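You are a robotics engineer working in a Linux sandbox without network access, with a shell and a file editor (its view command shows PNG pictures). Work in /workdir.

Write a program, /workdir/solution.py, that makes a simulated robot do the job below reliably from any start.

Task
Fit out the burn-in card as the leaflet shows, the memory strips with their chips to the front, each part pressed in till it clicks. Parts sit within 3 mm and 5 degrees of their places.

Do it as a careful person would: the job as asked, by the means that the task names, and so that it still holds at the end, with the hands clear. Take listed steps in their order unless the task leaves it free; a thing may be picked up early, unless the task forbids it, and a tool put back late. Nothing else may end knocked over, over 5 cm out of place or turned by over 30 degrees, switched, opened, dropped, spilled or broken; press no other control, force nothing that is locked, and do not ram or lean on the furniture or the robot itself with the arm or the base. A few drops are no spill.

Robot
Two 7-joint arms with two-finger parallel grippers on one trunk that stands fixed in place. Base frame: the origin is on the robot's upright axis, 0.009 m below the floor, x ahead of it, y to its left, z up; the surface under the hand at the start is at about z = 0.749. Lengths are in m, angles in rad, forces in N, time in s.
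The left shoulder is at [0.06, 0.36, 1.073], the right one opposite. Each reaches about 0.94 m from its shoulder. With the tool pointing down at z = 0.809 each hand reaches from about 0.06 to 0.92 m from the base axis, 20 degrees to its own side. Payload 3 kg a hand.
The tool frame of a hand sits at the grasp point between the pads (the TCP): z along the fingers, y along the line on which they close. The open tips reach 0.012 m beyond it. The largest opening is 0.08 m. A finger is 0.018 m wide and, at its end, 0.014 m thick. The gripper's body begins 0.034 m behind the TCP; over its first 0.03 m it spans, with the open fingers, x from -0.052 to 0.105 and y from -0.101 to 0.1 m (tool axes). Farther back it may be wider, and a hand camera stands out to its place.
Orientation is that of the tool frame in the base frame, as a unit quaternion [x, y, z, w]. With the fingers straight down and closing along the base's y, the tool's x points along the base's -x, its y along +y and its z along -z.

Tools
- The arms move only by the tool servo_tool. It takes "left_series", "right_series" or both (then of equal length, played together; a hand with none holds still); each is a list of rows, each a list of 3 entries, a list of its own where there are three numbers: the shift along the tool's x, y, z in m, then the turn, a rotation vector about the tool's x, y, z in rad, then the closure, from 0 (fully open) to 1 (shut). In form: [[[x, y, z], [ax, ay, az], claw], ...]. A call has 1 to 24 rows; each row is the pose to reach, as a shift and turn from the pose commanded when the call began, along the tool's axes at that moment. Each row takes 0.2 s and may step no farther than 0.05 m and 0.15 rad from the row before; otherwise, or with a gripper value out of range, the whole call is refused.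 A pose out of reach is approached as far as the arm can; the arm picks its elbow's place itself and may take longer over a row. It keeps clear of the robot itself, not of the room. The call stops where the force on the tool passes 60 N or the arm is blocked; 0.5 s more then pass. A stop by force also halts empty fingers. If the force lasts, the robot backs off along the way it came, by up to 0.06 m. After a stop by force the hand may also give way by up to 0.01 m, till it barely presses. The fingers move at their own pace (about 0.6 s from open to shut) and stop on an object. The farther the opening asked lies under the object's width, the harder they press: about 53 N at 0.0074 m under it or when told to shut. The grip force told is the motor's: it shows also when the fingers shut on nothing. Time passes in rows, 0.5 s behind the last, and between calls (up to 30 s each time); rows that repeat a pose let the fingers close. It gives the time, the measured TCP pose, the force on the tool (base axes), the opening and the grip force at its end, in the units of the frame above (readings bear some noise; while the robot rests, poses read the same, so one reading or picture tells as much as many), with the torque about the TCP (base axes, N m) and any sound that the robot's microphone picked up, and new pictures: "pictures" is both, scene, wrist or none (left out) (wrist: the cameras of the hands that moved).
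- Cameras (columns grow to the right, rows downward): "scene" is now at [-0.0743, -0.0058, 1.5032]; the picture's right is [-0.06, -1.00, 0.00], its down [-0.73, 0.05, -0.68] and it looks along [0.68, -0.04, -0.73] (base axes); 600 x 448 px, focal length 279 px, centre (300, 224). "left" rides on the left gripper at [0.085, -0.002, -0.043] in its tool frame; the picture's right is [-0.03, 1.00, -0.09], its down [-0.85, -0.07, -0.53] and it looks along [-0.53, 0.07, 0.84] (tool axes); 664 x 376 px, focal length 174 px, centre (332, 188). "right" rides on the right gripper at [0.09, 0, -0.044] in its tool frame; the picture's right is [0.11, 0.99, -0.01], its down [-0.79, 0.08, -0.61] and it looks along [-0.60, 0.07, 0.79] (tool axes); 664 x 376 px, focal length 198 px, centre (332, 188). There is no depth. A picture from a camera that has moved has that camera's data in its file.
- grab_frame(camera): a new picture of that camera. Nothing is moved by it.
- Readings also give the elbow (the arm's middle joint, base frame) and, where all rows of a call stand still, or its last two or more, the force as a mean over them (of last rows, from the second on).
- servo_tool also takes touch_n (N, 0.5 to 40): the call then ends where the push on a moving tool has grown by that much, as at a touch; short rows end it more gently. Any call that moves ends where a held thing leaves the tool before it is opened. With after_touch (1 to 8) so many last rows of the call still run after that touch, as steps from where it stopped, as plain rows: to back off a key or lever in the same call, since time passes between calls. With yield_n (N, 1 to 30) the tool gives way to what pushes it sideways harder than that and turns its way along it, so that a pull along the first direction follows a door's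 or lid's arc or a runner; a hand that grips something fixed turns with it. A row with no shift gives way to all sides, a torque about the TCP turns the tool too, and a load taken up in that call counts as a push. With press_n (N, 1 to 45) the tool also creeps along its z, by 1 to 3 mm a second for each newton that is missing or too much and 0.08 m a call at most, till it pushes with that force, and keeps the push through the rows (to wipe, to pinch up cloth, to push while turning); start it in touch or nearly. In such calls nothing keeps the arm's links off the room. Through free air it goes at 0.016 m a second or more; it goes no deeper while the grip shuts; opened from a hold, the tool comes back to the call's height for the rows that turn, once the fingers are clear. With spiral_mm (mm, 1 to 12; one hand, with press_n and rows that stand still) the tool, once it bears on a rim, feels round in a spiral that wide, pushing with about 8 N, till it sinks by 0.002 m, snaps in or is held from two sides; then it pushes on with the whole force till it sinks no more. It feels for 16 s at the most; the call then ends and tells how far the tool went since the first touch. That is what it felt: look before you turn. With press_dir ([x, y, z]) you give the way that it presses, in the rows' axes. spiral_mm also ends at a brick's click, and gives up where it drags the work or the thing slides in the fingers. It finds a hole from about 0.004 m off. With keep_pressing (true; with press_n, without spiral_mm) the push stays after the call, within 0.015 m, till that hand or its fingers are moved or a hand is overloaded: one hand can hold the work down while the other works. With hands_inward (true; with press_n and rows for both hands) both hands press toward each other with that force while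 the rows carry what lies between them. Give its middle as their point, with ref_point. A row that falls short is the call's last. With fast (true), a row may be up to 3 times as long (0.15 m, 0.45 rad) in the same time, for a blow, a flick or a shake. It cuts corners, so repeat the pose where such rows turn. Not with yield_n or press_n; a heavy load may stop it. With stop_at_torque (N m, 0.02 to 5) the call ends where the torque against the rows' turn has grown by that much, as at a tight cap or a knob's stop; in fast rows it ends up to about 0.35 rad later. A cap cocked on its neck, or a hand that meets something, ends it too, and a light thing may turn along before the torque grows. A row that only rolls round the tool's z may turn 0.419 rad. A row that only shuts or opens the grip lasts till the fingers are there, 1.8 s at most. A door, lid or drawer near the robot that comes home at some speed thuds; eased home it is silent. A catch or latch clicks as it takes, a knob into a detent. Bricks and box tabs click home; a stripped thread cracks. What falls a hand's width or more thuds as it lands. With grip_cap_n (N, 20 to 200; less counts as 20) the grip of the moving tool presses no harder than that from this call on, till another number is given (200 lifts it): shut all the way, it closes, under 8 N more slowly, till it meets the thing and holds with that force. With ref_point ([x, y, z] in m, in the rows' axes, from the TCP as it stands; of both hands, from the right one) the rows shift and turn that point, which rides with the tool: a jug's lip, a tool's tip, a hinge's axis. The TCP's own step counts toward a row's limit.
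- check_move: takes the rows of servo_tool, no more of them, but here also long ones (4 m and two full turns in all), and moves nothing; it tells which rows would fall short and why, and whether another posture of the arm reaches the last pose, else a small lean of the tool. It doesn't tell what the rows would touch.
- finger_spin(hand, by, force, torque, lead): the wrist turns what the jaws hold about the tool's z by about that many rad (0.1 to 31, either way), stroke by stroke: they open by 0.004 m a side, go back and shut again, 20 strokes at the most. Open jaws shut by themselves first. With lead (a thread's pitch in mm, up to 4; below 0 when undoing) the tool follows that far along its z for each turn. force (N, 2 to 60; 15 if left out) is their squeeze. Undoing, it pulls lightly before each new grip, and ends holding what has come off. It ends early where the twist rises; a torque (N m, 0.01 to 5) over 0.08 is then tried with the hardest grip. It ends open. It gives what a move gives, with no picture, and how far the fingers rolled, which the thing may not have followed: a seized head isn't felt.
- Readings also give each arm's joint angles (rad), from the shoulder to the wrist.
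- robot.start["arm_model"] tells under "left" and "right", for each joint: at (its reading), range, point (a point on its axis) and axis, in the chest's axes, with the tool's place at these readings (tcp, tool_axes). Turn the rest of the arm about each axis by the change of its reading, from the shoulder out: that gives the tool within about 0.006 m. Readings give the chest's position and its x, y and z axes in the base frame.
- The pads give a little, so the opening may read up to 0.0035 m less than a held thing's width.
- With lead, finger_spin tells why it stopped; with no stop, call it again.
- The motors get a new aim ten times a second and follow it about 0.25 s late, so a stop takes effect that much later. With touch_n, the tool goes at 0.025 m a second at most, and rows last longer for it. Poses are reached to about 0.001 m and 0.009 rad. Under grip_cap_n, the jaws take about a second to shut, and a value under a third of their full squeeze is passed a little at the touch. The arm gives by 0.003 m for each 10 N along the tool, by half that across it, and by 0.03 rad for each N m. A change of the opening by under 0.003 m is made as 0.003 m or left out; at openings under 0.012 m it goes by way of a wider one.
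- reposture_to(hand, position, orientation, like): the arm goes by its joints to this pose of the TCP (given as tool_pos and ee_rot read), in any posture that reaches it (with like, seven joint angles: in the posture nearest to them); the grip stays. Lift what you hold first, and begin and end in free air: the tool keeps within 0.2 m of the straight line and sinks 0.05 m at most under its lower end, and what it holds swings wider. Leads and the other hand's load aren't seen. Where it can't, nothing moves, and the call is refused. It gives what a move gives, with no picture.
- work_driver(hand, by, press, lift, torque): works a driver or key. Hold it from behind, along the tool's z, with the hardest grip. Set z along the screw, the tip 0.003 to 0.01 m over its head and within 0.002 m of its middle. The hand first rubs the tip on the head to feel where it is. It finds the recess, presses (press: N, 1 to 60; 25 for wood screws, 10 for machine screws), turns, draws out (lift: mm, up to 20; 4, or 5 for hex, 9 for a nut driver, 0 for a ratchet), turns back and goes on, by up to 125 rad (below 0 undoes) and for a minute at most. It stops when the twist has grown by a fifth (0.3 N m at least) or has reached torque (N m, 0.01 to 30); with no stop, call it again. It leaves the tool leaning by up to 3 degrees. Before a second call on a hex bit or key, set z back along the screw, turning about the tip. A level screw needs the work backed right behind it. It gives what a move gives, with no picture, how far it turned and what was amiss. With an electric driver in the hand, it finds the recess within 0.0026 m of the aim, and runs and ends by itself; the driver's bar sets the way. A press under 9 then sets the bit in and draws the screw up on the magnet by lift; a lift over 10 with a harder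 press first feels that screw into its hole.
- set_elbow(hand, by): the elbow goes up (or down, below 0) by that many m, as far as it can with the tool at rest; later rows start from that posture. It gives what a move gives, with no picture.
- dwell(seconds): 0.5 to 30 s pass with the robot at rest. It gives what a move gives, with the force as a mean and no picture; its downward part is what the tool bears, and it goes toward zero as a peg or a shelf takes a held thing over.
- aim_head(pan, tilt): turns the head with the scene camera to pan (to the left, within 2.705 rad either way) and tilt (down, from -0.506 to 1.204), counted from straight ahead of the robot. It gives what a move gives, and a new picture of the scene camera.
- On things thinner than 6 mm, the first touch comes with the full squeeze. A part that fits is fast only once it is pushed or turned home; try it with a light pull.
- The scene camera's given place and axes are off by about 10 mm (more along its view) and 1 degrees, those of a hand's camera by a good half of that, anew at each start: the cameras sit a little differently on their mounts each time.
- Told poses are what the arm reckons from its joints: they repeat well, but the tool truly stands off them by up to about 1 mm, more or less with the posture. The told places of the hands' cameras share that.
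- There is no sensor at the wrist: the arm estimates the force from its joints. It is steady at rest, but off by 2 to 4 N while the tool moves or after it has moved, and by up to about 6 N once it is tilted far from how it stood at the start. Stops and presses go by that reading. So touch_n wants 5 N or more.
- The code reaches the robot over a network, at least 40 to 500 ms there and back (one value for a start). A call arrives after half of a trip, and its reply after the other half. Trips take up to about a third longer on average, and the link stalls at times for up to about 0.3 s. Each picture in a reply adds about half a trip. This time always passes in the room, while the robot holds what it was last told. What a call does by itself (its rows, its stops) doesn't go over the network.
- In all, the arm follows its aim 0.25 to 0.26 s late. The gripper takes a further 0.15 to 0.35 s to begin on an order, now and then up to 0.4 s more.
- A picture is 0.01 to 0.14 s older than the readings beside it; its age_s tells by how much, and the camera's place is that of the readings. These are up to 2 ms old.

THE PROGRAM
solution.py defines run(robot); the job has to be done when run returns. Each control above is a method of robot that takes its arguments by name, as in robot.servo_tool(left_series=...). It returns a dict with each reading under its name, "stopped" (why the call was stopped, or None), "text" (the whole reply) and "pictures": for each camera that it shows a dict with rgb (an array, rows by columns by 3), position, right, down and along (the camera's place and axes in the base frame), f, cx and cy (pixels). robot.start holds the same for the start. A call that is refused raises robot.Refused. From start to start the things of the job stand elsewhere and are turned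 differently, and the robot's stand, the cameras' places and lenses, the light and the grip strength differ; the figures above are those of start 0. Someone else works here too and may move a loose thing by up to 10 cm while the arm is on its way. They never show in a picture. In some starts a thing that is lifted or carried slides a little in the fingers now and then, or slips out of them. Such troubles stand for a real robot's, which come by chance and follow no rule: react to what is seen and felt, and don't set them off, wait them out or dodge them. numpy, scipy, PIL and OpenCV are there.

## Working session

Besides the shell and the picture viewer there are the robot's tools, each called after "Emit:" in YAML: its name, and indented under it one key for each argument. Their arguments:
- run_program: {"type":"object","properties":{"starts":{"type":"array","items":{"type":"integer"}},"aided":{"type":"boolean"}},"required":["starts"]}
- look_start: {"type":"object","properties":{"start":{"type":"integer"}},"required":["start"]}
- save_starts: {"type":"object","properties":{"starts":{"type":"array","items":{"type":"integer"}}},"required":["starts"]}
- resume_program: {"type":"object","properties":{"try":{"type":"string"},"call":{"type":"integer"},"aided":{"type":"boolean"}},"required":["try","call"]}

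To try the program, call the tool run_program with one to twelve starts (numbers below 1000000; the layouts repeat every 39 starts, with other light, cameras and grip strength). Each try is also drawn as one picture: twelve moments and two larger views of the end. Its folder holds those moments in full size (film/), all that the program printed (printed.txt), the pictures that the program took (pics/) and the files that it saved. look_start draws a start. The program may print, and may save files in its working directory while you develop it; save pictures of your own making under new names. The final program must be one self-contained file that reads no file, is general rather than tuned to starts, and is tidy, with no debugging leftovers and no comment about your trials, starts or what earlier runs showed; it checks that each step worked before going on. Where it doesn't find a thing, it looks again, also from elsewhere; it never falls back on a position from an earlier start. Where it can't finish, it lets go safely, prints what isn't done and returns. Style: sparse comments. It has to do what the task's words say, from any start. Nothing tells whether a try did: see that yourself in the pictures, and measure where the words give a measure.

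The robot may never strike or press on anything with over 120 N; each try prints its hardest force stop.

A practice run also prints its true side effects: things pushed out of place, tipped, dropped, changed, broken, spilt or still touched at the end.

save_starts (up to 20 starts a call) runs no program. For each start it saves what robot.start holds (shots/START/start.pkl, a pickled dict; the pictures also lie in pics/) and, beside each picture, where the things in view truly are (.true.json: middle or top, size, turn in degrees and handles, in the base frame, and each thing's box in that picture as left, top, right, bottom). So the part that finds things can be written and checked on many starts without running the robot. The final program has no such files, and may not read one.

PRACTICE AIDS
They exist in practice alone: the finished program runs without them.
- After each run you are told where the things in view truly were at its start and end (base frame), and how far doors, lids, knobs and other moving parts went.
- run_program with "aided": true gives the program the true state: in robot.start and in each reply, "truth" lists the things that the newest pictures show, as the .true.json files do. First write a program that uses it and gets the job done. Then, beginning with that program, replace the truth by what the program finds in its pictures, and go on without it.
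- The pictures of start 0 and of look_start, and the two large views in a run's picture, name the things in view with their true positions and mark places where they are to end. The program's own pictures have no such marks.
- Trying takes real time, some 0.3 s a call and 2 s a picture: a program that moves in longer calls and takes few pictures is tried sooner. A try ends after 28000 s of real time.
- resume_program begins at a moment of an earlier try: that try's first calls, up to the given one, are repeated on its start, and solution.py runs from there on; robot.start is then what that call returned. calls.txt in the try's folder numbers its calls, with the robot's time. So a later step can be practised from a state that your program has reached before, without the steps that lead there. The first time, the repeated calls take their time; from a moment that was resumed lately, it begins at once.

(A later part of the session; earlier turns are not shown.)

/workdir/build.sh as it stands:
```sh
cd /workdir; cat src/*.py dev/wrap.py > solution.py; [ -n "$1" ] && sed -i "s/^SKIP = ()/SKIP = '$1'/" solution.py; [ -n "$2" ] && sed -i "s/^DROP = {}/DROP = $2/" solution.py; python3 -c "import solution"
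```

```bash
cd /workdir; cat src/45_bench.py src/20_models.py
```

```text
# ---------------------------------------------------------------- the bench

class Bench:
    """What is known of the card, the stands for the parts and everything else on the bench."""

    def __init__(self):
        self.card, self.table, self.scale, self.stands = frame([650, 0, 755]), 755 - BOARD, 1., {}
        self.fitted, self.pairs, self.cloud = [], [], np.zeros((0, 3))
        self.chart()

    def shape(self, kind):
        return shape_of(kind, self.scale)

    def seats(self, kind, mouth):
        """The poses in which a part may sit in its socket."""
        corners = self.shape(kind).corners
        foot = corners[corners[:, 2] < corners[:, 2].min() + .1].mean(0)
        seat = self.card @ frame((mouth - PLUNGE[kind] * Z) * self.scale - foot)
        return seat @ BOTH_WAYS[:1 if kind == 'strip' else 2]

    def card_solids(self):
        solids = [(material, points * self.scale) for material, points in card_solids()]
        return solids + [solid for kind, T in self.fitted for solid in placed(self.shape(kind).solids, T)]

    def known(self, strips=()):
        things = [*self.stands.items(), *(('strip', T) for T in strips)]
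        return placed(self.card_solids(), self.card) + [solid for kind, T in things for solid in placed(self.shape(kind).solids, T)]

    def is_on_card(self, T):
        return (abs((inv(self.card) @ T)[:2, 3]) < [110, 90]).all() and T[2, 3] > self.card[2, 3]

    def is_fitted(self, T):
        return any((abs((inv(self.card @ seat) @ T)[:3, 3]) < np.array(BODY[kind]) / 2 + [0, 4 * (kind == 'strip'), 0]).all()
                   for kind, seat in self.fitted)

    def is_racked(self, T):
        slots = np.outer(RACK_SLOTS, Y) + RACKED * Z
        return 'rack' in self.stands and norm(apply(self.stands['rack'], slots * self.scale) - T[:3, 3], axis=1).min() < 5

    def see(self, shots):
        """Takes in stereo pairs of shots."""
        points = np.vstack([stereo(a, b) for a, b in zip(shots[::2], shots[1::2])])
        points = np.vstack([self.cloud, points[points[:, 2] > self.table + 3]])
        _, distinct = np.unique((points / 1.4).astype(int) @ [2 ** 24, 2 ** 12, 1], return_index=True)
        self.cloud = without_strays(carve(points[distinct], shots), self.table)
        self.chart()

    def beside(self, solids, margin):
        """The cloud without the points over or under the solids."""
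        return self.cloud[Relief(*AREA).add_solids(solids).grown(margin).depth(self.cloud) < -500]

    def chart(self, modelled=(), margin=5, others=()):
        """Draws the height maps, in which the others stand in for the cloud at the modelled solids."""
        self.exact = Relief(*AREA, self.table).add_solids([points for _, points in self.known()] + list(others))
        cloud = self.beside([apply(self.card, self.card_solids()[0][1]), *modelled], margin)
        self.seen = Relief(*AREA).add_points(cloud[self.exact.grown(4).depth(cloud) < 0])
        heights = np.maximum(self.seen.heights, np.where(self.exact.heights > self.table + .1, self.exact.heights, -1e3))
        self.near, self.wide = Relief(*AREA, heights).grown(3), Relief(*AREA, np.maximum(heights, self.table)).grown(12)

    def crowding(self, poses, gap):
        """A cost for how near the hand comes to things in each pose; endless where it would hit them."""
        costs = []
        for k in range(0, len(poses), 200):
            fingers, body = (apply(poses[k:k + 200], points) for points in hand_points(round(gap)))
            hits = (self.exact.depth(fingers).max(1) > .5) | (self.near.depth(body).max(1) > 0)
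            hits |= body[..., 2].min(1) < self.table + 3
            cost = np.clip(self.near.depth(fingers), 0, 6).sum(1) / 120 + np.clip(self.seen.depth(fingers), 0, 8).sum(1) / 25
            costs += list(np.where(hits, np.inf, cost + np.clip(self.wide.depth(body).max(1), 0, 12) / 8))
        return np.array(costs)

    def tightness(self, poses, gap):
        """A cost for poses in which the fingertips only just miss a known solid."""
        beside = Relief(*AREA, cv2.dilate(self.exact.heights, None))
        return np.clip(beside.depth(apply(poses, fingertips(gap))).max(1, initial=0) - .5, 0, 4)

    def ways_out(self, shape, T):
        """The three best shifts, each with its cost, by which the part at T might slide into the open."""
        ground, body = Relief(*AREA, np.maximum(self.exact.heights, self.seen.heights)), skin([apply(T, shape.corners)], 3)
        pulls = turn(np.outer(heading(T[:3, 0]) + np.arange(0, 360, 15), Z)) @ X * min(np.ptp(shape.corners), 55)
        track = body + np.linspace(0, 1, 12)[:, None, None, None] * pulls[:, None]
        snags = np.clip(ground.depth(track) - np.maximum(ground.depth(body), 0) - .5, 0, 3).mean((0, 2))
        costs = 30 * snags + np.clip(ground.grown(20).depth(track[-1]) - 20, 0, 4).mean(1)
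        return [(costs[k], pulls[k]) for k in np.argsort(costs)[:3]]

    def lumps(self):
        """The middles of unknown things that are about as large as the heat sink."""
        tops = Relief(*AREA).add_points(self.cloud[self.exact.grown(3).depth(self.cloud) < -7]).grown(3).heights
        for window in ndimage.find_objects(ndimage.label(tops > 0)[0]):
            low, high = np.array([(k.start, k.stop) for k in window]).T * AREA[2] + AREA[0]
            if 24 < min(high - low) and max(high - low) < 60 and 20 < tops[window].max() - self.table < 80:
                yield np.r_[(low + high) / 2, max(tops[window].max() - 26, self.table + 5)]

    def in_sight(self, place, eyes):
        rays = place + 12 * Z + unit(eyes - place)[:, None] * np.arange(45, 200, 4)[:, None]
        return (self.near.depth(rays) > 0).sum(1) < 2


@lru_cache
def shape_of(kind, scale):
    return Shape(MODELS[kind], scale, {'holder': 3, 'strip': 2}.get(kind, 1.2))


def placed(solids, T):
    return [(material, apply(T, points)) for material, points in solids]


# ---------------------------------------------------------------- ways to hold a part

AREA = (200, -750), (1200, 750), 1.5
SLACK = 7


def skin(solids, spacing):
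    points, random = [], np.random.default_rng(0)
    for corners in solids:
        for a, b, c in corners[ConvexHull(corners).simplices]:
            points += list(random.dirichlet([.5] * 3, int(2 * norm(np.cross(b - a, c - a)) / spacing ** 2)) @ [a, b, c])
    _, distinct = np.unique(np.round(np.array(points) / spacing), axis=0, return_index=True)
    return np.vstack([*solids, np.array(points)[distinct]])


@lru_cache
def hand_points(gap):
    solids = hand_solids(gap)
    return skin(solids[-4:], 3.5), skin(solids[:-4], 15)


def fingertips(gap):
    return np.array([(x, side * (gap / 2 + y), z) for x in range(-9, 10, 3) for y in np.linspace(-2, 14, 6)
                     for side in (-1, 1) for z in (12, 7, 2)])


@lru_cache
def hand_relief(gap):
    """The room that a hand takes up while it comes along its z and closes to the gap."""
    area, solids = ((-200, -200), (200, 200), .5), hand_solids(gap)
    relief = Relief(*area).add_solids(solids[-4:] + hand_solids(gap + SLACK)[-4:]).grown(1.2)
    relief.heights = np.maximum(relief.heights, Relief(*area).add_solids(solids[:-4]).grown(2.5).heights)
    return relief


def hold_costs(grips, half):
    """Costs of tool poses in a part's frame: for a weak hold, and for pressing the part in like that."""
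    weak, awkward = [], []
    for grip in grips:
        across = np.eye(3)[abs(grip[:3, 1]).argmax()]
        face = face_points(tuple(half * (1 - across)))
        x, _, z = ((face - grip[:3, 3]) @ grip[:3, :3]).T
        contact = face[(abs(x) < 8.4) & (z > -9.5) & (z < 11.6)]
        share = min(len(contact) / np.prod(np.minimum(4 * half * (1 - across) + 1, 34)), 1)
        middle, extent = (contact.mean(0), norm(contact.std(0)) + .1) if len(contact) else (half, .1)
        weak.append(.6 * (1 / share - 1) + norm(middle) / 40 if share > .15 else np.inf)
        awkward.append(6 * norm(middle[:2]) / half[0] + 4 / extent + 8 * (1 + grip[2, 2]) if grip[2, 2] < -.74 else np.inf)
    return np.array(weak), np.array(awkward)


@lru_cache
def face_points(half):
    return np.array(list(itertools.product(*[np.linspace(-h, h, int(4 * h) + 1) for h in half])))


@lru_cache
def grips_of(kind, scale):
    """For each way of closing on the part: the width, tool poses in the part's frame, and their two costs."""
    half, groups = np.array(BODY[kind]) * scale / 2, []
    sides = (0, 10, 20, 32, 45) if kind == 'strip' else (0, 4, 8, 10, 12)
    offsets = itertools.product(sorted({*sides, *np.negative(sides)}), [0], np.array([-7, -4, -2.5, -1.7, -.8, .8, 2, 4, 6.5]) - 12)
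    offsets = frame(list(offsets))
    for axis in (Y, Z) if kind == 'strip' else (X, Y):
        width, start = 2 * half @ axis, Y if axis[2] else -Z
        turns = [turn(axis * k) @ np.c_[np.cross(way * axis, start), way * axis, start]
                 for k in range(0, 360, 10) for way in (1, -1)]
        grips = (frame(R=np.array(turns))[:, None] @ offsets).reshape(-1, 4, 4)
        closed = Relief((-200, -200), (200, 200), .5).add_solids(hand_solids(width + 2.6))
        grips = grips[[closed.depth(apply(T, shape_of(kind, scale).edge)).max() < -2 for T in inv(grips)]]
        weak, awkward = hold_costs(grips, half)
        groups.append((width, *(each[weak < np.inf] for each in (grips, weak, awkward))))
    return groups


def rough_grips(shape, T):
    """For each direction of closing, the width of the part at T and tool poses that hold it anyhow."""
    long = np.ptp(shape.corners) > 100
    corners = (shape.corners * [not long, 1, 1]) @ T[:3, :3].T
    middles = apply(T, np.outer(range(-60, 61, 6) if long else [0], X))
    offsets = itertools.product([0] if long else range(-10, 11, 2), [0], (-2, -5, -8, -11.2, -10.5 - corners[:, 2].max() / 2))
    offsets = frame([offset for offset in offsets if long or offset[2] < -7])
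    for azimuth in heading(T[:3, 0]) + np.arange(0, 360, 180 if long else 6):
        turns = np.array([tool(azimuth, tilt) for tilt in (-24, -12, 0, 12, 21, 30, 45)])
        span = corners @ turns[0, :, 1]
        poses = frame(middles[:, None] + turns[0, :, 1] * (span.min() + span.max()) / 2, turns)
        yield np.ptp(span), (poses[:, :, None] @ offsets).reshape(-1, 4, 4)


def touches(shape, T):
    """Tool poses in which the closed fingertips rest on the part at T, and how far off its middle they do."""
    top = Relief(*AREA).add_solids([apply(T, shape.corners)]).grown(1.5)
    half = int(shape.corners[:, 0].max())
    spots = list(itertools.product(range(-half, half + 1, half // 3), range(-15, 16, 3), [0]))
    turns = np.array([tool(azimuth) for azimuth in range(0, 360, 45)])
    poses = frame(T[:3, 3], turn(Z * heading(T[:3, 0]))) @ frame(np.array(spots)[:, None], turns).reshape(-1, 4, 4)
    tips = apply(poses, fingertips(0))
    depths = top.depth(tips) - 1.5
    bearing = (depths > depths.max(1, keepdims=True) - 1) & (depths > -50)
    k = np.flatnonzero(bearing.sum(1) > 4)
    middles = (tips[k] * bearing[k, :, None]).sum(1) / bearing[k].sum(1)[:, None]
    off = norm((middles - T[:3, 3])[:, :2], axis=1) / half + norm((middles - poses[k, :3, 3])[:, :2], axis=1) / 12
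    return shifted(poses[k], np.outer(depths[k].max(1), Z)), off


def facing(a, b, side):
    """The part's axes such that a hand along its a comes from above on that side, and one along its b from the other."""
    up, across = -unit(a + b), unit(b - a) * side
    return np.stack([np.cross(across, up), across, up], -2)


def best_takers(grips, width, takers, room=0):
    """For each grip, the cheapest of the takers (cost, width, grip) for which it leaves room, and the cost."""
    costs, choices = np.full(len(grips), np.inf), np.zeros(len(grips), int)
    points = np.vstack([*hand_points(round(width)), hand_points(round(width + SLACK))[0]])
    tips = np.array([(x, y * (width / 2 + 1), z) for x in (-8, 8) for y in (-1, 1) for z in (-9, 2, 11)])
    for index, (cost, other_width, other) in enumerate(takers):
        apart = np.degrees(np.arccos(np.clip(grips[:, :3, 2] @ other[:3, 2], -1, 1)))
        total = cost + ((apart - 85) / 35) ** 2
        k = np.flatnonzero((apart > 45) & (total < costs - .1))
        for some in (tips, points[::12], points):
            k = k[hand_relief(other_width).depth(apply(inv(other) @ grips[k], some)).max(1) < -room]
        costs[k], choices[k] = total[k], index
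    return costs, choices


# ---------------------------------------------------------------- the things, at their nominal size

COLOURS = {'mat': (110, 138, 165), 'base': (130, 130, 135), 'board': (36, 100, 56), 'slot': (40, 40, 40), 'hole': (85, 85, 85),
           'white': (200, 200, 200), 'jack': (175, 60, 50), 'orange': (220, 120, 48), 'brown': (175, 100, 52),
           'yellow': (225, 190, 48), 'red': (208, 52, 56), 'brass': (210, 170, 65), 'navy': (30, 55, 120),
           'dark': (52, 52, 54), 'green': (36, 100, 56), 'steel': (150, 150, 150), 'alloy': (135, 150, 165),
           'grey': (145, 148, 158)}
METALS = {'steel', 'alloy', 'brass'}
COMMON = {'green', 'dark', 'white', 'board', 'slot'}
FAINT = {'base', 'board', 'hole'}
BY_HUE = {'slot', 'brown', 'orange', 'yellow', 'red', 'brass', 'green'}
CHIPS, RACK_SLOTS = np.arange(-3.5, 4) * 15.12, np.arange(-1.5, 2) * 24

# A part's z points away from its socket; its origin is the middle of its body.
MODELS = {
    'strip': [('green', box(0, .7, -15, 15, 132.8, 1.2)), ('white', box(31, 1.3, -2.3, 10.2, 40.5, .2))]
             + [('dark', box(x, -.55, -4.1, 10, 10.4, 1.3)) for x in CHIPS],
    'relay': [('orange', box(0, 0, -11.4, 11.4, 22.8, 16.2, 1.3)), ('dark', box(0, 0, -17.4, -11, 18, 12))],
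    'fuse': [('yellow', box(0, 0, -6.1, 3.3, 17.6, 4, .4)), ('yellow', box(0, 0, 3.3, 6.1, 18.6, 4.9, .4))]
            + [('steel', box(x, 0, -12.8, -5.5, 5.3, .8)) for x in (-4.6, 4.6)],
    'flash': [('brown', box(0, 0, -6.9, 6.8, 31, 26.9, 1.4)), ('navy', box(0, 0, -8.8, -6.9, 34, 27.8)),
              ('dark', box(0, 0, -15, -8.8, 26, 18)), ('dark', box(0, 0, 6, 7.05, 19.1, 14.1))]
             + [('steel', box(x, 0, 6, 7.4, 3.7, 18)) for x in (-11.25, 11.25)],
    'sink': [('alloy', box(0, 0, -11, -7, 28, 28))] + [('alloy', box(0, 4.35 * k, -7, 11, 28, 2)) for k in range(-3, 4)],
    'link': [('red', box(0, 0, -8.9, 8.9, 28.9, 9, 2.1))] + [('brass', rod(x, 0, -18.4, -8.4, 1.75)) for x in (-9.5, 9.5)],
    'holder': [('grey', box(0, 0, 0, 5, 198.3, 105.1)), ('grey', box(-79.4, 26.6, 5, 10, 19.4, 25.4))]
              + [('grey', box(x, 26.6, 5, 10, 25.3, 33.4)) for x in (20.6, 75.4)]
              + [('grey', box(x, -31, 5, 15, 10, 29.7)) for x in (-75, -25)]
              + [('grey', box(x, -31, 5, 12, 7.4, 21.5)) for x in (30, 75)],
    'rack': [('dark', box(0, 0, 0, 4.8, 154.4, 99.5))] + [('dark', box(0, y, 4.8, 15.4, 144, 10.2)) for y in RACK_SLOTS],
}

# The leaflet's steps: part, and the middle of each socket's mouth in the card's frame (z from its board).
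STEPS = [('strip', [(-22, y, 8.1) for y in (70, 45, 20, -5)]),
         ('relay', [(83, 60, 7.3)]),
         ('fuse', [(83, 22, 7.8), (83, -5, 7.8)]),
         ('flash', [(-76, -52, 7.3), (-26, -52, 7.3)]),
         ('sink', [(24, -52, 5.9)]),
         ('link', [(77, -36, 9.5), (77, -64, 9.5)])]
# Heights over the mat of the card's board and of the middle of a strip in its rack.
BOARD, RACKED = 13.8, 20.8
# How far each part goes into its socket, and the size of the body by which it is held.
PLUNGE = {'strip': 6.8, 'relay': 6, 'fuse': 6.5, 'flash': 6.2, 'sink': 3.9, 'link': 9.5}
BODY = {'strip': (132.8, 2.4, 30), 'relay': (22.8, 16.2, 22.8), 'fuse': (18.2, 4.4, 12.1),
        'flash': (31, 26.9, 13.7), 'sink': (28, 28, 22), 'link': (28.9, 9, 17.8)}


def card_solids():
    solids = [('base', box(0, 0, -BOARD, -1.6, 208, 169)), ('board', box(0, 0, -1.6, 0, 206, 166))]
    sockets = {'strip': ('slot', 139.8, 8.3, None), 'relay': ('white', 25, 19, (19, 13)),
               'fuse': ('white', 21.4, 8.2, None), 'flash': ('white', 33, 25, (27, 19)), 'sink': ('slot', 34.6, 34.6, None)}
    latch = box(0, 0, 0, 21.8, 4.3, 7.3)
    for kind, mouths in STEPS:
        for x, y, z in mouths:
            if kind == 'link':
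                solids += [('jack', rod(x + side * 9.5, y, 0, z, 6.1)) for side in (-1, 1)]
                continue
            material, width, depth, hole = sockets[kind]
            solids.append((material, box(x, y, 0, z, width, depth)))
            if hole:
                solids.append(('hole', box(x, y, z, z + .01, *hole)))
            if kind == 'strip':
                solids += [('white', apply(frame([x + side * 70, y, -1.6], turn(Y * side * 10.6)), latch))
                           for side in (-1, 1)]
    return solids


def hand_solids(gap):
    """The hand in its tool frame; the last four solids are the fingers."""
    solids = [np.vstack([box(0, 0, -35, -34, 36, 196), box(0, 0, -100, -50, 62, 204)]),
              box(-38, 0, -100, -45.5, 28, 34), rod(0, 0, -220, -100, 56),
              apply(frame([87, 0, -43], turn(-Y * 34)), box(0, 0, -28, 0, 27, 32)),
              np.vstack([box(30, 0, -95, -78, 1, 24), box(85, 0, -72, -58, 1, 24)])]
    for side in (-1, 1):
        root = box(0, side * (gap / 2 + 8.5), -10, -9, 18, 12)
        solids += [box(0, side * (gap / 2 + 7), -9.5, 12, 18, 14),
                   np.vstack([root, box(0, side * (gap / 2 + 20), -36, -30, 21, 14)])]
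    return solids
```

```bash
cd /workdir; bash build.sh "relay fuse flash sink link" "{'strip':1.0}"; grep -n "^SKIP\|^DROP" solution.py; cat dev/tr.sh dev/seg.sh; cat dev/lib.py dev/ed.py dev/sim.py
```

```text
2059:SKIP = 'relay fuse flash sink link'
2060:DROP = {'strip':1.0}
# usage: tr.sh start [before]
r=$(ls -d /workdir/runs/*_start$1 | tail -1); echo "== $r"
grep -n -v "push\|heard\|track\|^leads\|^holder\|fitted off" $r/log.txt | grep -B${2:-5} "TROUBLE\|CRASH" | cut -c1-${3:-170}
# usage: seg.sh start from-pattern lines
r=$(ls -d /workdir/runs/*_start$1 | tail -1); echo "== $r"
grep -v "push\|track\|^holder\|reposture\|   ->\|^  strip\|  change\|  down\|  confirm\|  taker" $r/log.txt | grep -m1 -A${3:-40} "$2" | cut -c1-${4:-150}
import sys, glob, pickle, time, os
os.environ['OMP_NUM_THREADS'] = os.environ['OPENBLAS_NUM_THREADS'] = '1'
sys.path.insert(0, '/workdir')
from mont import grid, up, wr
for _f in sorted(glob.glob('/workdir/src/*.py')): exec(compile(open(_f).read(), _f, 'exec'))
np.set_printoptions(suppress=True, precision=2, linewidth=200)
def load(run):
    if isinstance(run, int): run = [r for r in sorted(glob.glob(f'/workdir/runs/*_start{run}')) if os.path.exists(r + '/data.pkl')][-1]
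    d = pickle.load(open(run + '/data.pkl', 'rb'))
    files = sorted((f for f in glob.glob(run + '/pics/*.png') if not os.path.basename(f).startswith('000_')), key=lambda f: int(os.path.basename(f).split('_')[0]))
    cams = {k: Camera() for k in ('left', 'right')}
    for k in cams: cams[k].error = d['err'][k]
    if os.path.exists(run + '/cal.pkl'):
        d['cal'] = pickle.load(open(run + '/cal.pkl', 'rb'))
        for k in cams: cams[k].error, cams[k].gain = d['cal'][k][2:]
        d['card'], d['scale'] = d['cal']['right'][0], (d['cal']['right'][1] + d['cal']['left'][1]) / 2
    d['table'] = d['card'][2, 3] - BOARD * d['scale']
    shots = []
    for f, l in zip(files, d['log']):
        s = Shot(dict(l['pic'], rgb=cv2.imread(f)[..., ::-1].copy()), cams[l['arm']], np.eye(4))
        h=hand_solids(l['gap']); s.cover([apply(l['hand'],q) for q in h[:1]+h[-4:]])
        s.tag, s.arm, s.truth, s.q = l['tag'], l['arm'], l.get('truth'), l.get('q')
        shots.append(s)
    d['shots'], d['cams'], d['run'] = shots, cams, run
    front=apply(d['card'],np.array([(x,y,-BOARD) for x in range(-200,201,20) for y in range(-220,-99,20)]))
    for k in cams:
        cams[k].mat=np.median(np.vstack([sample(s.rgb,s.project(front)[None])[0][s.sees(front)] for s in shots if s.arm==k and s.tag=='cal']),0)
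    return d
def overlay(shot, shape, T, s=4, pad=8, gamma=.7, colour=(255, 0, 255), more=()):
    u = shot.project(apply(T, shape.corners))
    a = np.maximum(u.min(0).astype(int) - pad, 0); b = u.max(0).astype(int) + pad
    crop = shot.rgb[a[1]:b[1], a[0]:b[0]]
    if not crop.size: return np.zeros((8, 8, 3), np.uint8)
    im = up((255 * (crop / 255.) ** gamma).astype(np.uint8), s)
    for sh, TT, col in [(shape, T, colour)] + list(more):
        if col is None: continue
        k = sh.visible_edges(apply(inv(TT), shot.eye))
        for q in (shot.project(apply(TT, sh.edge[k])) - a + .5) * s - .5: cv2.circle(im, (int(q[0] * 8), int(q[1] * 8)), 7, col, -1, cv2.LINE_AA, 3)
    return im
ALL = (0, 1, 2, 3, 6, 9, 10, 12, 14, 15, 17, 18, 50)
KIND = {'flash carrier': 'flash', 'heat sink': 'sink', 'orange relay': 'relay', 'blade fuse': 'fuse', 'bias link': 'link', 'memory strip': 'strip', 'memory strip holder': 'rack', 'plug holder': 'holder'}
def groups(d):
    g = {}
    for s in d['shots']:
        if isinstance(s.tag, tuple): g.setdefault(s.tag[1], []).append(s)
    return sorted([(KIND[v[0].tag[0]], np.array(v[0].tag[2]) * 1000, v) for v in g.values()], key=lambda e: e[0])
def crop(s, p, half, z):
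    u = s.project(np.array(p, float))
    return up(cv2.getRectSubPix(s.rgb, (2 * half, 2 * half), (round(u[0]) + .5, round(u[1]) + .5)), z)
cv2.setNumThreads(1)
def pmap(f, xs):
    from multiprocessing import Pool
    return Pool(2).map(f, xs, 1)
def kept(run, tags=None):
    if isinstance(run, int): run = [r for r in sorted(glob.glob(f'/workdir/runs/*_start{run}')) if os.path.exists(r + '/kept.pkl')][-1]
    scale, K = pickle.load(open(run + '/kept.pkl', 'rb'))
    files = sorted((f for f in glob.glob(run + '/pics/*.png') if not os.path.basename(f).startswith('000_')), key=lambda f: int(os.path.basename(f).split('_')[0]))
    out = []
    for tag, shots, a, line in K:
        if tags and tag not in tags: continue
        S = []
        for e in shots:
            s = Shot.__new__(Shot); s.__dict__.update(e); s.camera = Camera(); s.camera.__dict__.update(e['camera'])
            s.rgb = cv2.imread(files[e['n']])[..., ::-1].copy(); s.open = cv2.imdecode(e['open'], 0); S.append(s)
        out.append((S, *a))
    return scale, out
def sub(f, a, b):
    import glob
    f = glob.glob(f'/workdir/src/{f}*')[0]
    s = open(f).read(); assert s.count(a) == 1, (f, s.count(a), a); open(f, 'w').write(s.replace(a, b))
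def between(f, a, b, new):
    import glob
    f = glob.glob(f'/workdir/src/{f}*')[0]
    s = open(f).read(); assert s.count(a) == 1, (f, s.count(a), a)
    i = s.index(a); k = s.index(b, i + 1) if b else len(s)
    open(f, 'w').write(s[:i] + new + s[k:])
from lib import *
import lib
lib.log=log=lambda *a: print(*a)
lib.keep=lambda *a: None
lib.off=lambda *a: ''
class R:
    start={f'{n}_{k}':v for n in('left','right') for k,v in dict(tool_pos=[.4,0,1.],ee_rot=[0,1,0,0],opening=.08).items()}
def job_from(run, n=0):
    scale,K=kept(run,['survey'])
    j=Job(R()); b=j.bench; b.scale=scale
    j.survey_shots,b.cloud,b.card,b.stands,b.fitted=K[n]; b.table=b.card[2,3]-BOARD*scale; b.stands=b.stands if isinstance(b.stands,dict) else {'holder':b.stands}; b.chart()
    return j
def upto(j,n):
    so=[(k,m) for k,ms in STEPS for m in ms]; b=j.bench
    b.fitted=[(k,inv(b.card)@b.seats(k,m)[0]) for k,m in so[:n]]; b.chart(); j.kind,j.mouth=so[n]
```

Emit:
run_program:
  starts: [16,17,46]
  aided: true

```text
start 16: the program ran to its end; ended at 551 s after 361 calls; force stops 0; side effects: none; picture: runs/027_start16/film.png
truly, at the start (base frame, m): memory strip middle [0.676, 0.281, 0.77], turned 0.0 degrees; memory strip middle [0.673, 0.249, 0.77], turned -3.0 degrees; memory strip middle [0.671, 0.226, 0.77], turned -3.0 degrees; memory strip middle [0.67, 0.204, 0.77], turned -3.0 degrees; flash carrier middle [0.814, -0.235, 0.76], turned 63.0 degrees; flash carrier middle [0.538, -0.18, 0.76], turned 130.0 degrees; heat sink middle [0.482, -0.043, 0.76], turned -64.0 degrees; orange relay middle [0.415, -0.04, 0.757], turned 121.0 degrees; blade fuse middle [0.501, 0.032, 0.752], turned -123.0 degrees; blade fuse middle [0.667, -0.232,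 0.752], turned 11.0 degrees; bias link middle [0.796, -0.04, 0.754], turned 17.0 degrees; bias link middle [0.867, -0.174, 0.754], turned 97.0 degrees; spacer sleeve middle [0.665, 0.362, 0.79], turned -88.0 degrees; clamp thumb nut middle [0.605, 0.359, 0.764], turned -88.0 degrees; spacer sleeve middle [0.662, 0.416, 0.79], turned -88.0 degrees; memory strip holder middle [0.672, 0.239, 0.758], turned -93.0 degrees
truly, at the end (base frame, m): memory strip middle [0.705, 0.062, 0.78], turned -95.0 degrees; memory strip middle [0.633, 0.069, 0.78], turned -95.0 degrees; memory strip middle [0.657, 0.067, 0.78], turned -95.0 degrees; memory strip middle [0.681, 0.064, 0.779], turned -95.0 degrees; flash carrier middle [0.814, -0.235, 0.76], turned 63.0 degrees; flash carrier middle [0.538, -0.18, 0.76], turned 130.0 degrees; heat sink middle [0.482, -0.043, 0.76], turned -64.0 degrees; orange relay middle [0.415, -0.04, 0.757], turned 121.0 degrees; blade fuse middle [0.501, 0.032, 0.752], turned -123.0 degrees; blade fuse middle [0.667, -0.232, 0.752], turned 11.0 degrees; bias link middle [0.796, -0.04, 0.754], turned 17.0 degrees; fixture plate middle [0.519, 0.579, 0.803], turned -84.0 degrees; round sensor middle [0.545, 0.41, 0.77], turned -88.0 degrees; socket thumb nut middle [0.669, -0.441, 0.817], turned -82.0 degrees; socket thumb nut middle [0.68, -0.521, 0.817], turned -82.0 degrees; clamp thumb nut middle [0.603, 0.415, 0.764], turned -88.0 degrees
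fitted 4 calls 361 pics 114 mem 622 cpu 83 []

start 17: the program ran to its end; ended at 608 s after 381 calls; force stops 0; side effects: none; picture: runs/027_start17/film.png
truly, at the start (base frame, m): memory strip middle [0.636, 0.249, 0.76], turned -16.0 degrees; memory strip middle [0.629, 0.226, 0.76], turned -16.0 degrees; memory strip middle [0.623, 0.204, 0.76], turned -16.0 degrees; memory strip middle [0.616, 0.181, 0.76], turned -16.0 degrees; flash carrier middle [0.778, -0.151, 0.752], turned -110.0 degrees; flash carrier middle [0.709, -0.137, 0.755], turned -35.0 degrees; heat sink middle [0.799, -0.21, 0.75], turned 152.0 degrees; orange relay middle [0.528, 0.123, 0.747], turned -147.0 degrees; blade fuse middle [0.602, -0.285, 0.741], turned -174.0 degrees; blade fuse middle [0.508, -0.061, 0.741], turned -72.0 degrees; bias link middle [0.734, -0.289, 0.743], turned 149.0 degrees; bias link middle [0.526, 0.045, 0.743], turned -151.0 degrees; plug holder middle [0.663, -0.182, 0.746], turned -92.0 degrees; scorched contact block middle [0.632, -0.361, 0.753], turned -109.0 degrees; spare part pad middle [0.632, -0.361, 0.742]; socket thumb nut middle [0.553, -0.471, 0.803], turned -47.0 degrees
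truly, at the end (base frame, m): memory strip middle [0.684, 0.033, 0.77], turned -84.0 degrees; memory strip middle [0.659, 0.031, 0.769], turned -84.0 degrees; memory strip middle [0.708, 0.036, 0.77], turned -84.0 degrees; memory strip middle [0.732, 0.039, 0.769], turned -84.0 degrees; flash carrier middle [0.778, -0.151, 0.752], turned -110.0 degrees; flash carrier middle [0.709, -0.137, 0.755], turned -35.0 degrees; heat sink middle [0.799, -0.21, 0.75], turned 152.0 degrees; orange relay middle [0.528, 0.123, 0.747], turned -147.0 degrees; blade fuse middle [0.602, -0.285, 0.741], turned -174.0 degrees; blade fuse middle [0.508, -0.061, 0.741], turned -72.0 degrees; bias link middle [0.734, -0.289, 0.743], turned 149.0 degrees; bias link middle [0.526, 0.045, 0.743], turned -151.0 degrees; socket thumb nut middle [0.553, -0.471, 0.803], turned -47.0 degrees; pressure plate middle [0.579, -0.499, 0.791], turned -47.0 degrees; socket thumb nut middle [0.606, -0.527, 0.803], turned -47.0 degrees; guide frame middle [0.579, -0.499, 0.776], turned -47.0 degrees
fitted 4 calls 381 pics 114 mem 626 cpu 81 []

start 46: the program ran to its end; ended at 1204 s after 772 calls; force stops 1, the hardest at 78 N; side effects: none; picture: runs/027_start46/film.png
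truly, at the start (base frame, m): memory strip middle [0.675, 0.274, 0.756], turned -25.0 degrees; memory strip middle [0.665, 0.253, 0.756], turned -25.0 degrees; memory strip middle [0.656, 0.233, 0.756], turned -25.0 degrees; memory strip middle [0.646, 0.212, 0.756], turned -25.0 degrees; flash carrier middle [0.59, -0.187, 0.746], turned -144.0 degrees; flash carrier middle [0.543, -0.034, 0.746], turned -57.0 degrees; heat sink middle [0.845, -0.02, 0.746], turned -6.0 degrees; orange relay middle [0.816, -0.259, 0.743], turned -38.0 degrees; blade fuse middle [0.849, 0.154, 0.737], turned -82.0 degrees; blade fuse middle [0.499, -0.142, 0.737], turned 59.0 degrees; bias link middle [0.808, -0.083, 0.74], turned 88.0 degrees; bias link middle [0.658, -0.237, 0.74], turned 177.0 degrees; plug holder middle [0.695, -0.142, 0.743], turned -108.0 degrees; scorched contact block middle [0.573, -0.306, 0.75], turned -64.0 degrees; burn-in card middle [0.71, 0.046, 0.751], turned -100.0 degrees; spare part pad middle [0.573, -0.306, 0.739]
truly, at the end (base frame, m): memory strip middle [0.672, 0.273, 0.761], turned -23.0 degrees; memory strip middle [0.732, 0.064, 0.765], turned -101.0 degrees; memory strip middle [0.756, 0.06, 0.765], turned -100.0 degrees; memory strip middle [0.709, 0.068, 0.765], turned -100.0 degrees; flash carrier middle [0.59, -0.187, 0.746], turned -144.0 degrees; flash carrier middle [0.543, -0.034, 0.746], turned -57.0 degrees; heat sink middle [0.845, -0.02, 0.746], turned -6.0 degrees; orange relay middle [0.816, -0.259, 0.743], turned -38.0 degrees; blade fuse middle [0.849, 0.154, 0.737], turned -82.0 degrees; blade fuse middle [0.499, -0.142, 0.737], turned 59.0 degrees; bias link middle [0.808, -0.083, 0.74], turned 88.0 degrees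; bias link middle [0.658, -0.237, 0.74], turned 177.0 degrees; socket thumb nut middle [0.638, -0.447, 0.798], turned -141.0 degrees; pressure plate middle [0.667, -0.423, 0.786], turned -141.0 degrees; guide frame middle [0.667, -0.423, 0.772], turned -141.0 degrees; socket thumb nut middle [0.697, -0.399, 0.798], turned -141.0 degrees
fitted 3 calls 771 pics 210 mem 562 cpu 132 ['it slipped out of the fingers', "it can't be fitted as it is held", 'the fingers missed it', 'the fingers missed it', 'the fingers missed it', 'the fingers missed it', "it can't be fitted as it is held"]
```

```bash
cd /workdir; grep -n -B1 -A1 "mem " runs/027_start16/log.txt | cut -c1-130; bash dev/seg.sh 46 "lost at" 90 170
```

```text
1:  mem 110
2-None None t 0.0
3-card like 0.66
4:  mem 232
5-cal right 10 [636.61 46.86 763.72] 0.9633 0.53 [1.01 -1.96 -3.4 -0.13 -0. 0.45]
--
7-relay (83, 60, 7.3) t 106.4
8:  mem 315
9-holder [669.72 -142.39 749.94] 0.47 22
10:  mem 362
11-leads [([418.0, -39.0], 0.66), ([536.0, -178.0], 0.5), ([814.0, -232.0], 0.5), ([499.0, 31.0], 0.2), ([617.0, -348.0], 0.19), (
--
20-leads [([798.0, -45.0], 0.72), ([871.0, -175.0], 0.66), ([850.0, 211.0], 0.38), ([532.0, -176.0], 0.36), ([868.0, -98.0], 0.16)
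21:  mem 386
22-  locate [797.66 -44.8 753.63] 0.69 off [-0.3 0.4 0.4] yaw -0 tilt 90/90
--
24-strip (-22, 70, 8.1) t 263.7
25:  mem 472
26-  strip [0.4 -0.6 -1.5 -0. -0. -0.9] 0.54 off [0.8 -0.3 -0.5] yaw 0 tilt 2/0
--
30-  rack [671.58 238.73] 0.57
31:  mem 521
32-  locate [676.83 282.91 769.54] 0.4 off [-0.8 -2. 0.5] yaw 0 tilt 1/8
--
45-strip (-22, 45, 8.1) t 345.0
46:  mem 600
47-  strip [0.6 -0.3 -1.4 -0. -0. -0.6] 0.54 off [-0.4 0.4 -0.5] yaw -0 tilt 2/0
--
79-strip (-22, -5, 8.1) t 478.2
80:  mem 622
81-  strip [-0.6 -1.2 -1.5 0. -0. 0.1] 0.54 off [-0.1 0.3 -0.5] yaw -1 tilt 2/0
== /workdir/runs/027_start46
  lost at [706. 142. 819.]
TROUBLE it slipped out of the fingers
strip (-22, 70, 8.1) t 393.9
  mem 536
  rack [667.27 240.49] 0.25
  locate [663.26 160.84 755.28] 0.78 off [0.7 -0.8 -0.4] yaw 0 tilt 86/87
  pick left 5.1 w 2 tilt 10 grip [-3.3 0. 18.71] off [-8.9 4.3 0.5] yaw 180 tilt 1/0
  closed 2.3 1.9 19.9 [1.2 0. 2.8]
  seat cost [1.81]
  touch (0, 0) [2.2 1.5 6.6 -0.9 -0.1 -0.1] [2.4 3.5 3.8] off [-2.8 -10.4 3.] yaw 178 tilt 9/1
  pressed False [3.4 0.5 6.7 -0.2 0.2 0.1]
  held left [11.1 0.4 -1.2 19.5 -5. -178.5] 0.93 off [-0.2 -0.9 0.] yaw -0 tilt 73/73
  seat cost [inf]
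  offers [None, None, None, None, None, None] 0
TROUBLE it can't be fitted as it is held
strip (-22, 70, 8.1) t 591.8
  locate [523.75 70.38 736.52] 0.96 off [0.2 0.6 0.4] yaw -0 tilt 90/90
  pick right 6.6 w 29 tilt 0 grip [45. 10. 0.] off [0.2 0.6 0.4] yaw -0 tilt 90/90
  closed 28.6 0.0 14.8 [-0.1 -0.1 0.5]
TROUBLE the fingers missed it
strip (-22, 70, 8.1) t 663.5
  mem 562
  locate [532.15 85.98 736.12] 0.95 off [0.8 0. 0.8] yaw -0 tilt 90/90
  pick right 7.7 w 29 tilt 0 grip [45. 11.2 0.] off [0.8 0. 0.8] yaw -0 tilt 90/90
  closed 28.6 0.0 16.0 [0.2 1.5 2.]
TROUBLE the fingers missed it
strip (-22, 70, 8.1) t 717.4
  locate [525.68 73.86 736.39] 0.97 off [0.3 0.1 0.5] yaw -0 tilt 90/90
  pick right 8.7 w 29 tilt 0 grip [-45. 10. 0.] off [0.3 0.1 0.5] yaw -0 tilt 90/90
  closed 28.6 0.0 16.0 [-0.8 0.9 -2.4]
TROUBLE the fingers missed it
strip (-22, 70, 8.1) t 770.6
  locate [525.51 73.78 736.33] 0.96 off [0.5 0.2 0.6] yaw -0 tilt 90/90
  pick right 9.0 w 29 tilt 0 grip [32. 10. 0.] off [0.5 0.2 0.6] yaw -0 tilt 90/90
! right [552. 56. 748.] stopped in row 1 (right hand): the force on the tool passed its limit at 78 N (the readings are from after the stop); the commanded pose is now th
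  closed 28.6 9.1 1.1 [0. 2. -0.3]
TROUBLE the fingers missed it
strip (-22, 45, 8.1) t 823.4
  locate [509.3 54.32 736.65] 0.95 off [0.7 -0.3 0.3] yaw 0 tilt 90/90
  pick right 6.4 w 29 tilt 0 grip [45. 10. 0.] off [0.7 -0.3 0.3] yaw 0 tilt 90/90
  closed 28.6 28.5 20.6 [-1.1 1.5 0.8]
  seat cost [inf]
  meeting [25. 120. 55.] [None, 1.5, None, None, 1.7, None] [-3.42 0. 9.4] [0.34 0. -0.94]
  offer right [-0.4 1.2 0.5 -0.6 0. -0.3] 0.78 off [-0.8 -1.4 -1.3] yaw -0 tilt 43/43
  closed 2.3 2.3 19.7 [1.5 -0.1 3.9]
  seat cost [1.59]
  touch (0, 0) [0.6 1. 6.8 -0.2 0.2 0.2] [-2.2 1.3 0.] off [-0.9 -0.6 -1.1] yaw 0 tilt 1/0
  heard snap
  pressed True [0.3 0.9 1.2 -0.2 0.2 0.2]
  fitted off [-0.3 0.4 0.7] yaw 0 tilt 1/0
strip (-22, 20, 8.1) t 934.4
  rack [657.14 242.59] 0.35
  locate [730.1 80.42 765.33] 0.44 off [25. -20.4 -0.3] yaw -1 tilt 1/167
  pick left 12.5 w 2 tilt 0 grip [0. 0. 19.] off [0.4 1.7 0.6] yaw 0 tilt 2/0
  closed 2.3 1.5 20.2 [1.4 -1.1 2.5]
  seat cost [0.77]
  touch (0, 0) [1.5 0.7 6.2 -0.1 0. -0.] [0.8 -1.9 -1.3] off [0.4 0.4 0.5] yaw 0 tilt 2/0
  heard snap
  pressed True [0.3 0. -0.3 -0.4 0.1 -0.1]
  fitted off [-0.1 0.1 0.7] yaw -1 tilt 1/0
strip (-22, -5, 8.1) t 1021.5
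  rack [657.67 243.36] 0.78
  locate [664.2 160.29 754.86] 0.74 off [-0.2 0.7 0.] yaw -0 tilt 86/84
  pick left 11.6 w 29 tilt 7 grip [10. 10. 0.] off [-0.2 0.7 0.] yaw -0 tilt 86/84
  closed 28.6 28.5 19.7 [1.4 -0.3 1.8]
  seat cost [inf]
  offers [None, None, None, None, None, None] 0
TROUBLE it can't be fitted as it is held
strip (-22, -5, 8.1) t 1075.5
  locate [527.9 79.35 736.32] 0.95 off [0.1 -0.4 0.6] yaw -0 tilt 90/90
  pick right 6.1 w 29 tilt 0 grip [45. 10. 0.] off [0.1 -0.4 0.6] yaw -0 tilt 90/90
  closed 28.6 28.5 20.1 [0.6 1.4 -0.1]
  seat cost [inf]
  meeting [0. -60. 70.] [None, 1.6, None, None, 1.6, None] [-3.42 0. 9.4] [0.34 0. -0.94]
  offer right [-0.4 0.5 -0.1 -0.2 0. 0.3] 0.79 off [0.3 -0.9 -0.5] yaw -0 tilt 43/43
  closed 2.3 2.3 19.8 [1.7 -1.9 2.9]
  seat cost [1.62]
  touch (0, 0) [0.6 0.6 7.1 -0.3 0.6 0.1] [-3.8 0.5 0.7] off [-0.4 -1.1 -0.4] yaw 0 tilt 0/1
  heard snap
  pressed True [0.2 0.4 0.4 -0.5 0.3 -0.]
  fitted off [0.2 -0.5 0.7] yaw 0 tilt 1/0
link (77, -64, 9.5) t 1198.1
```

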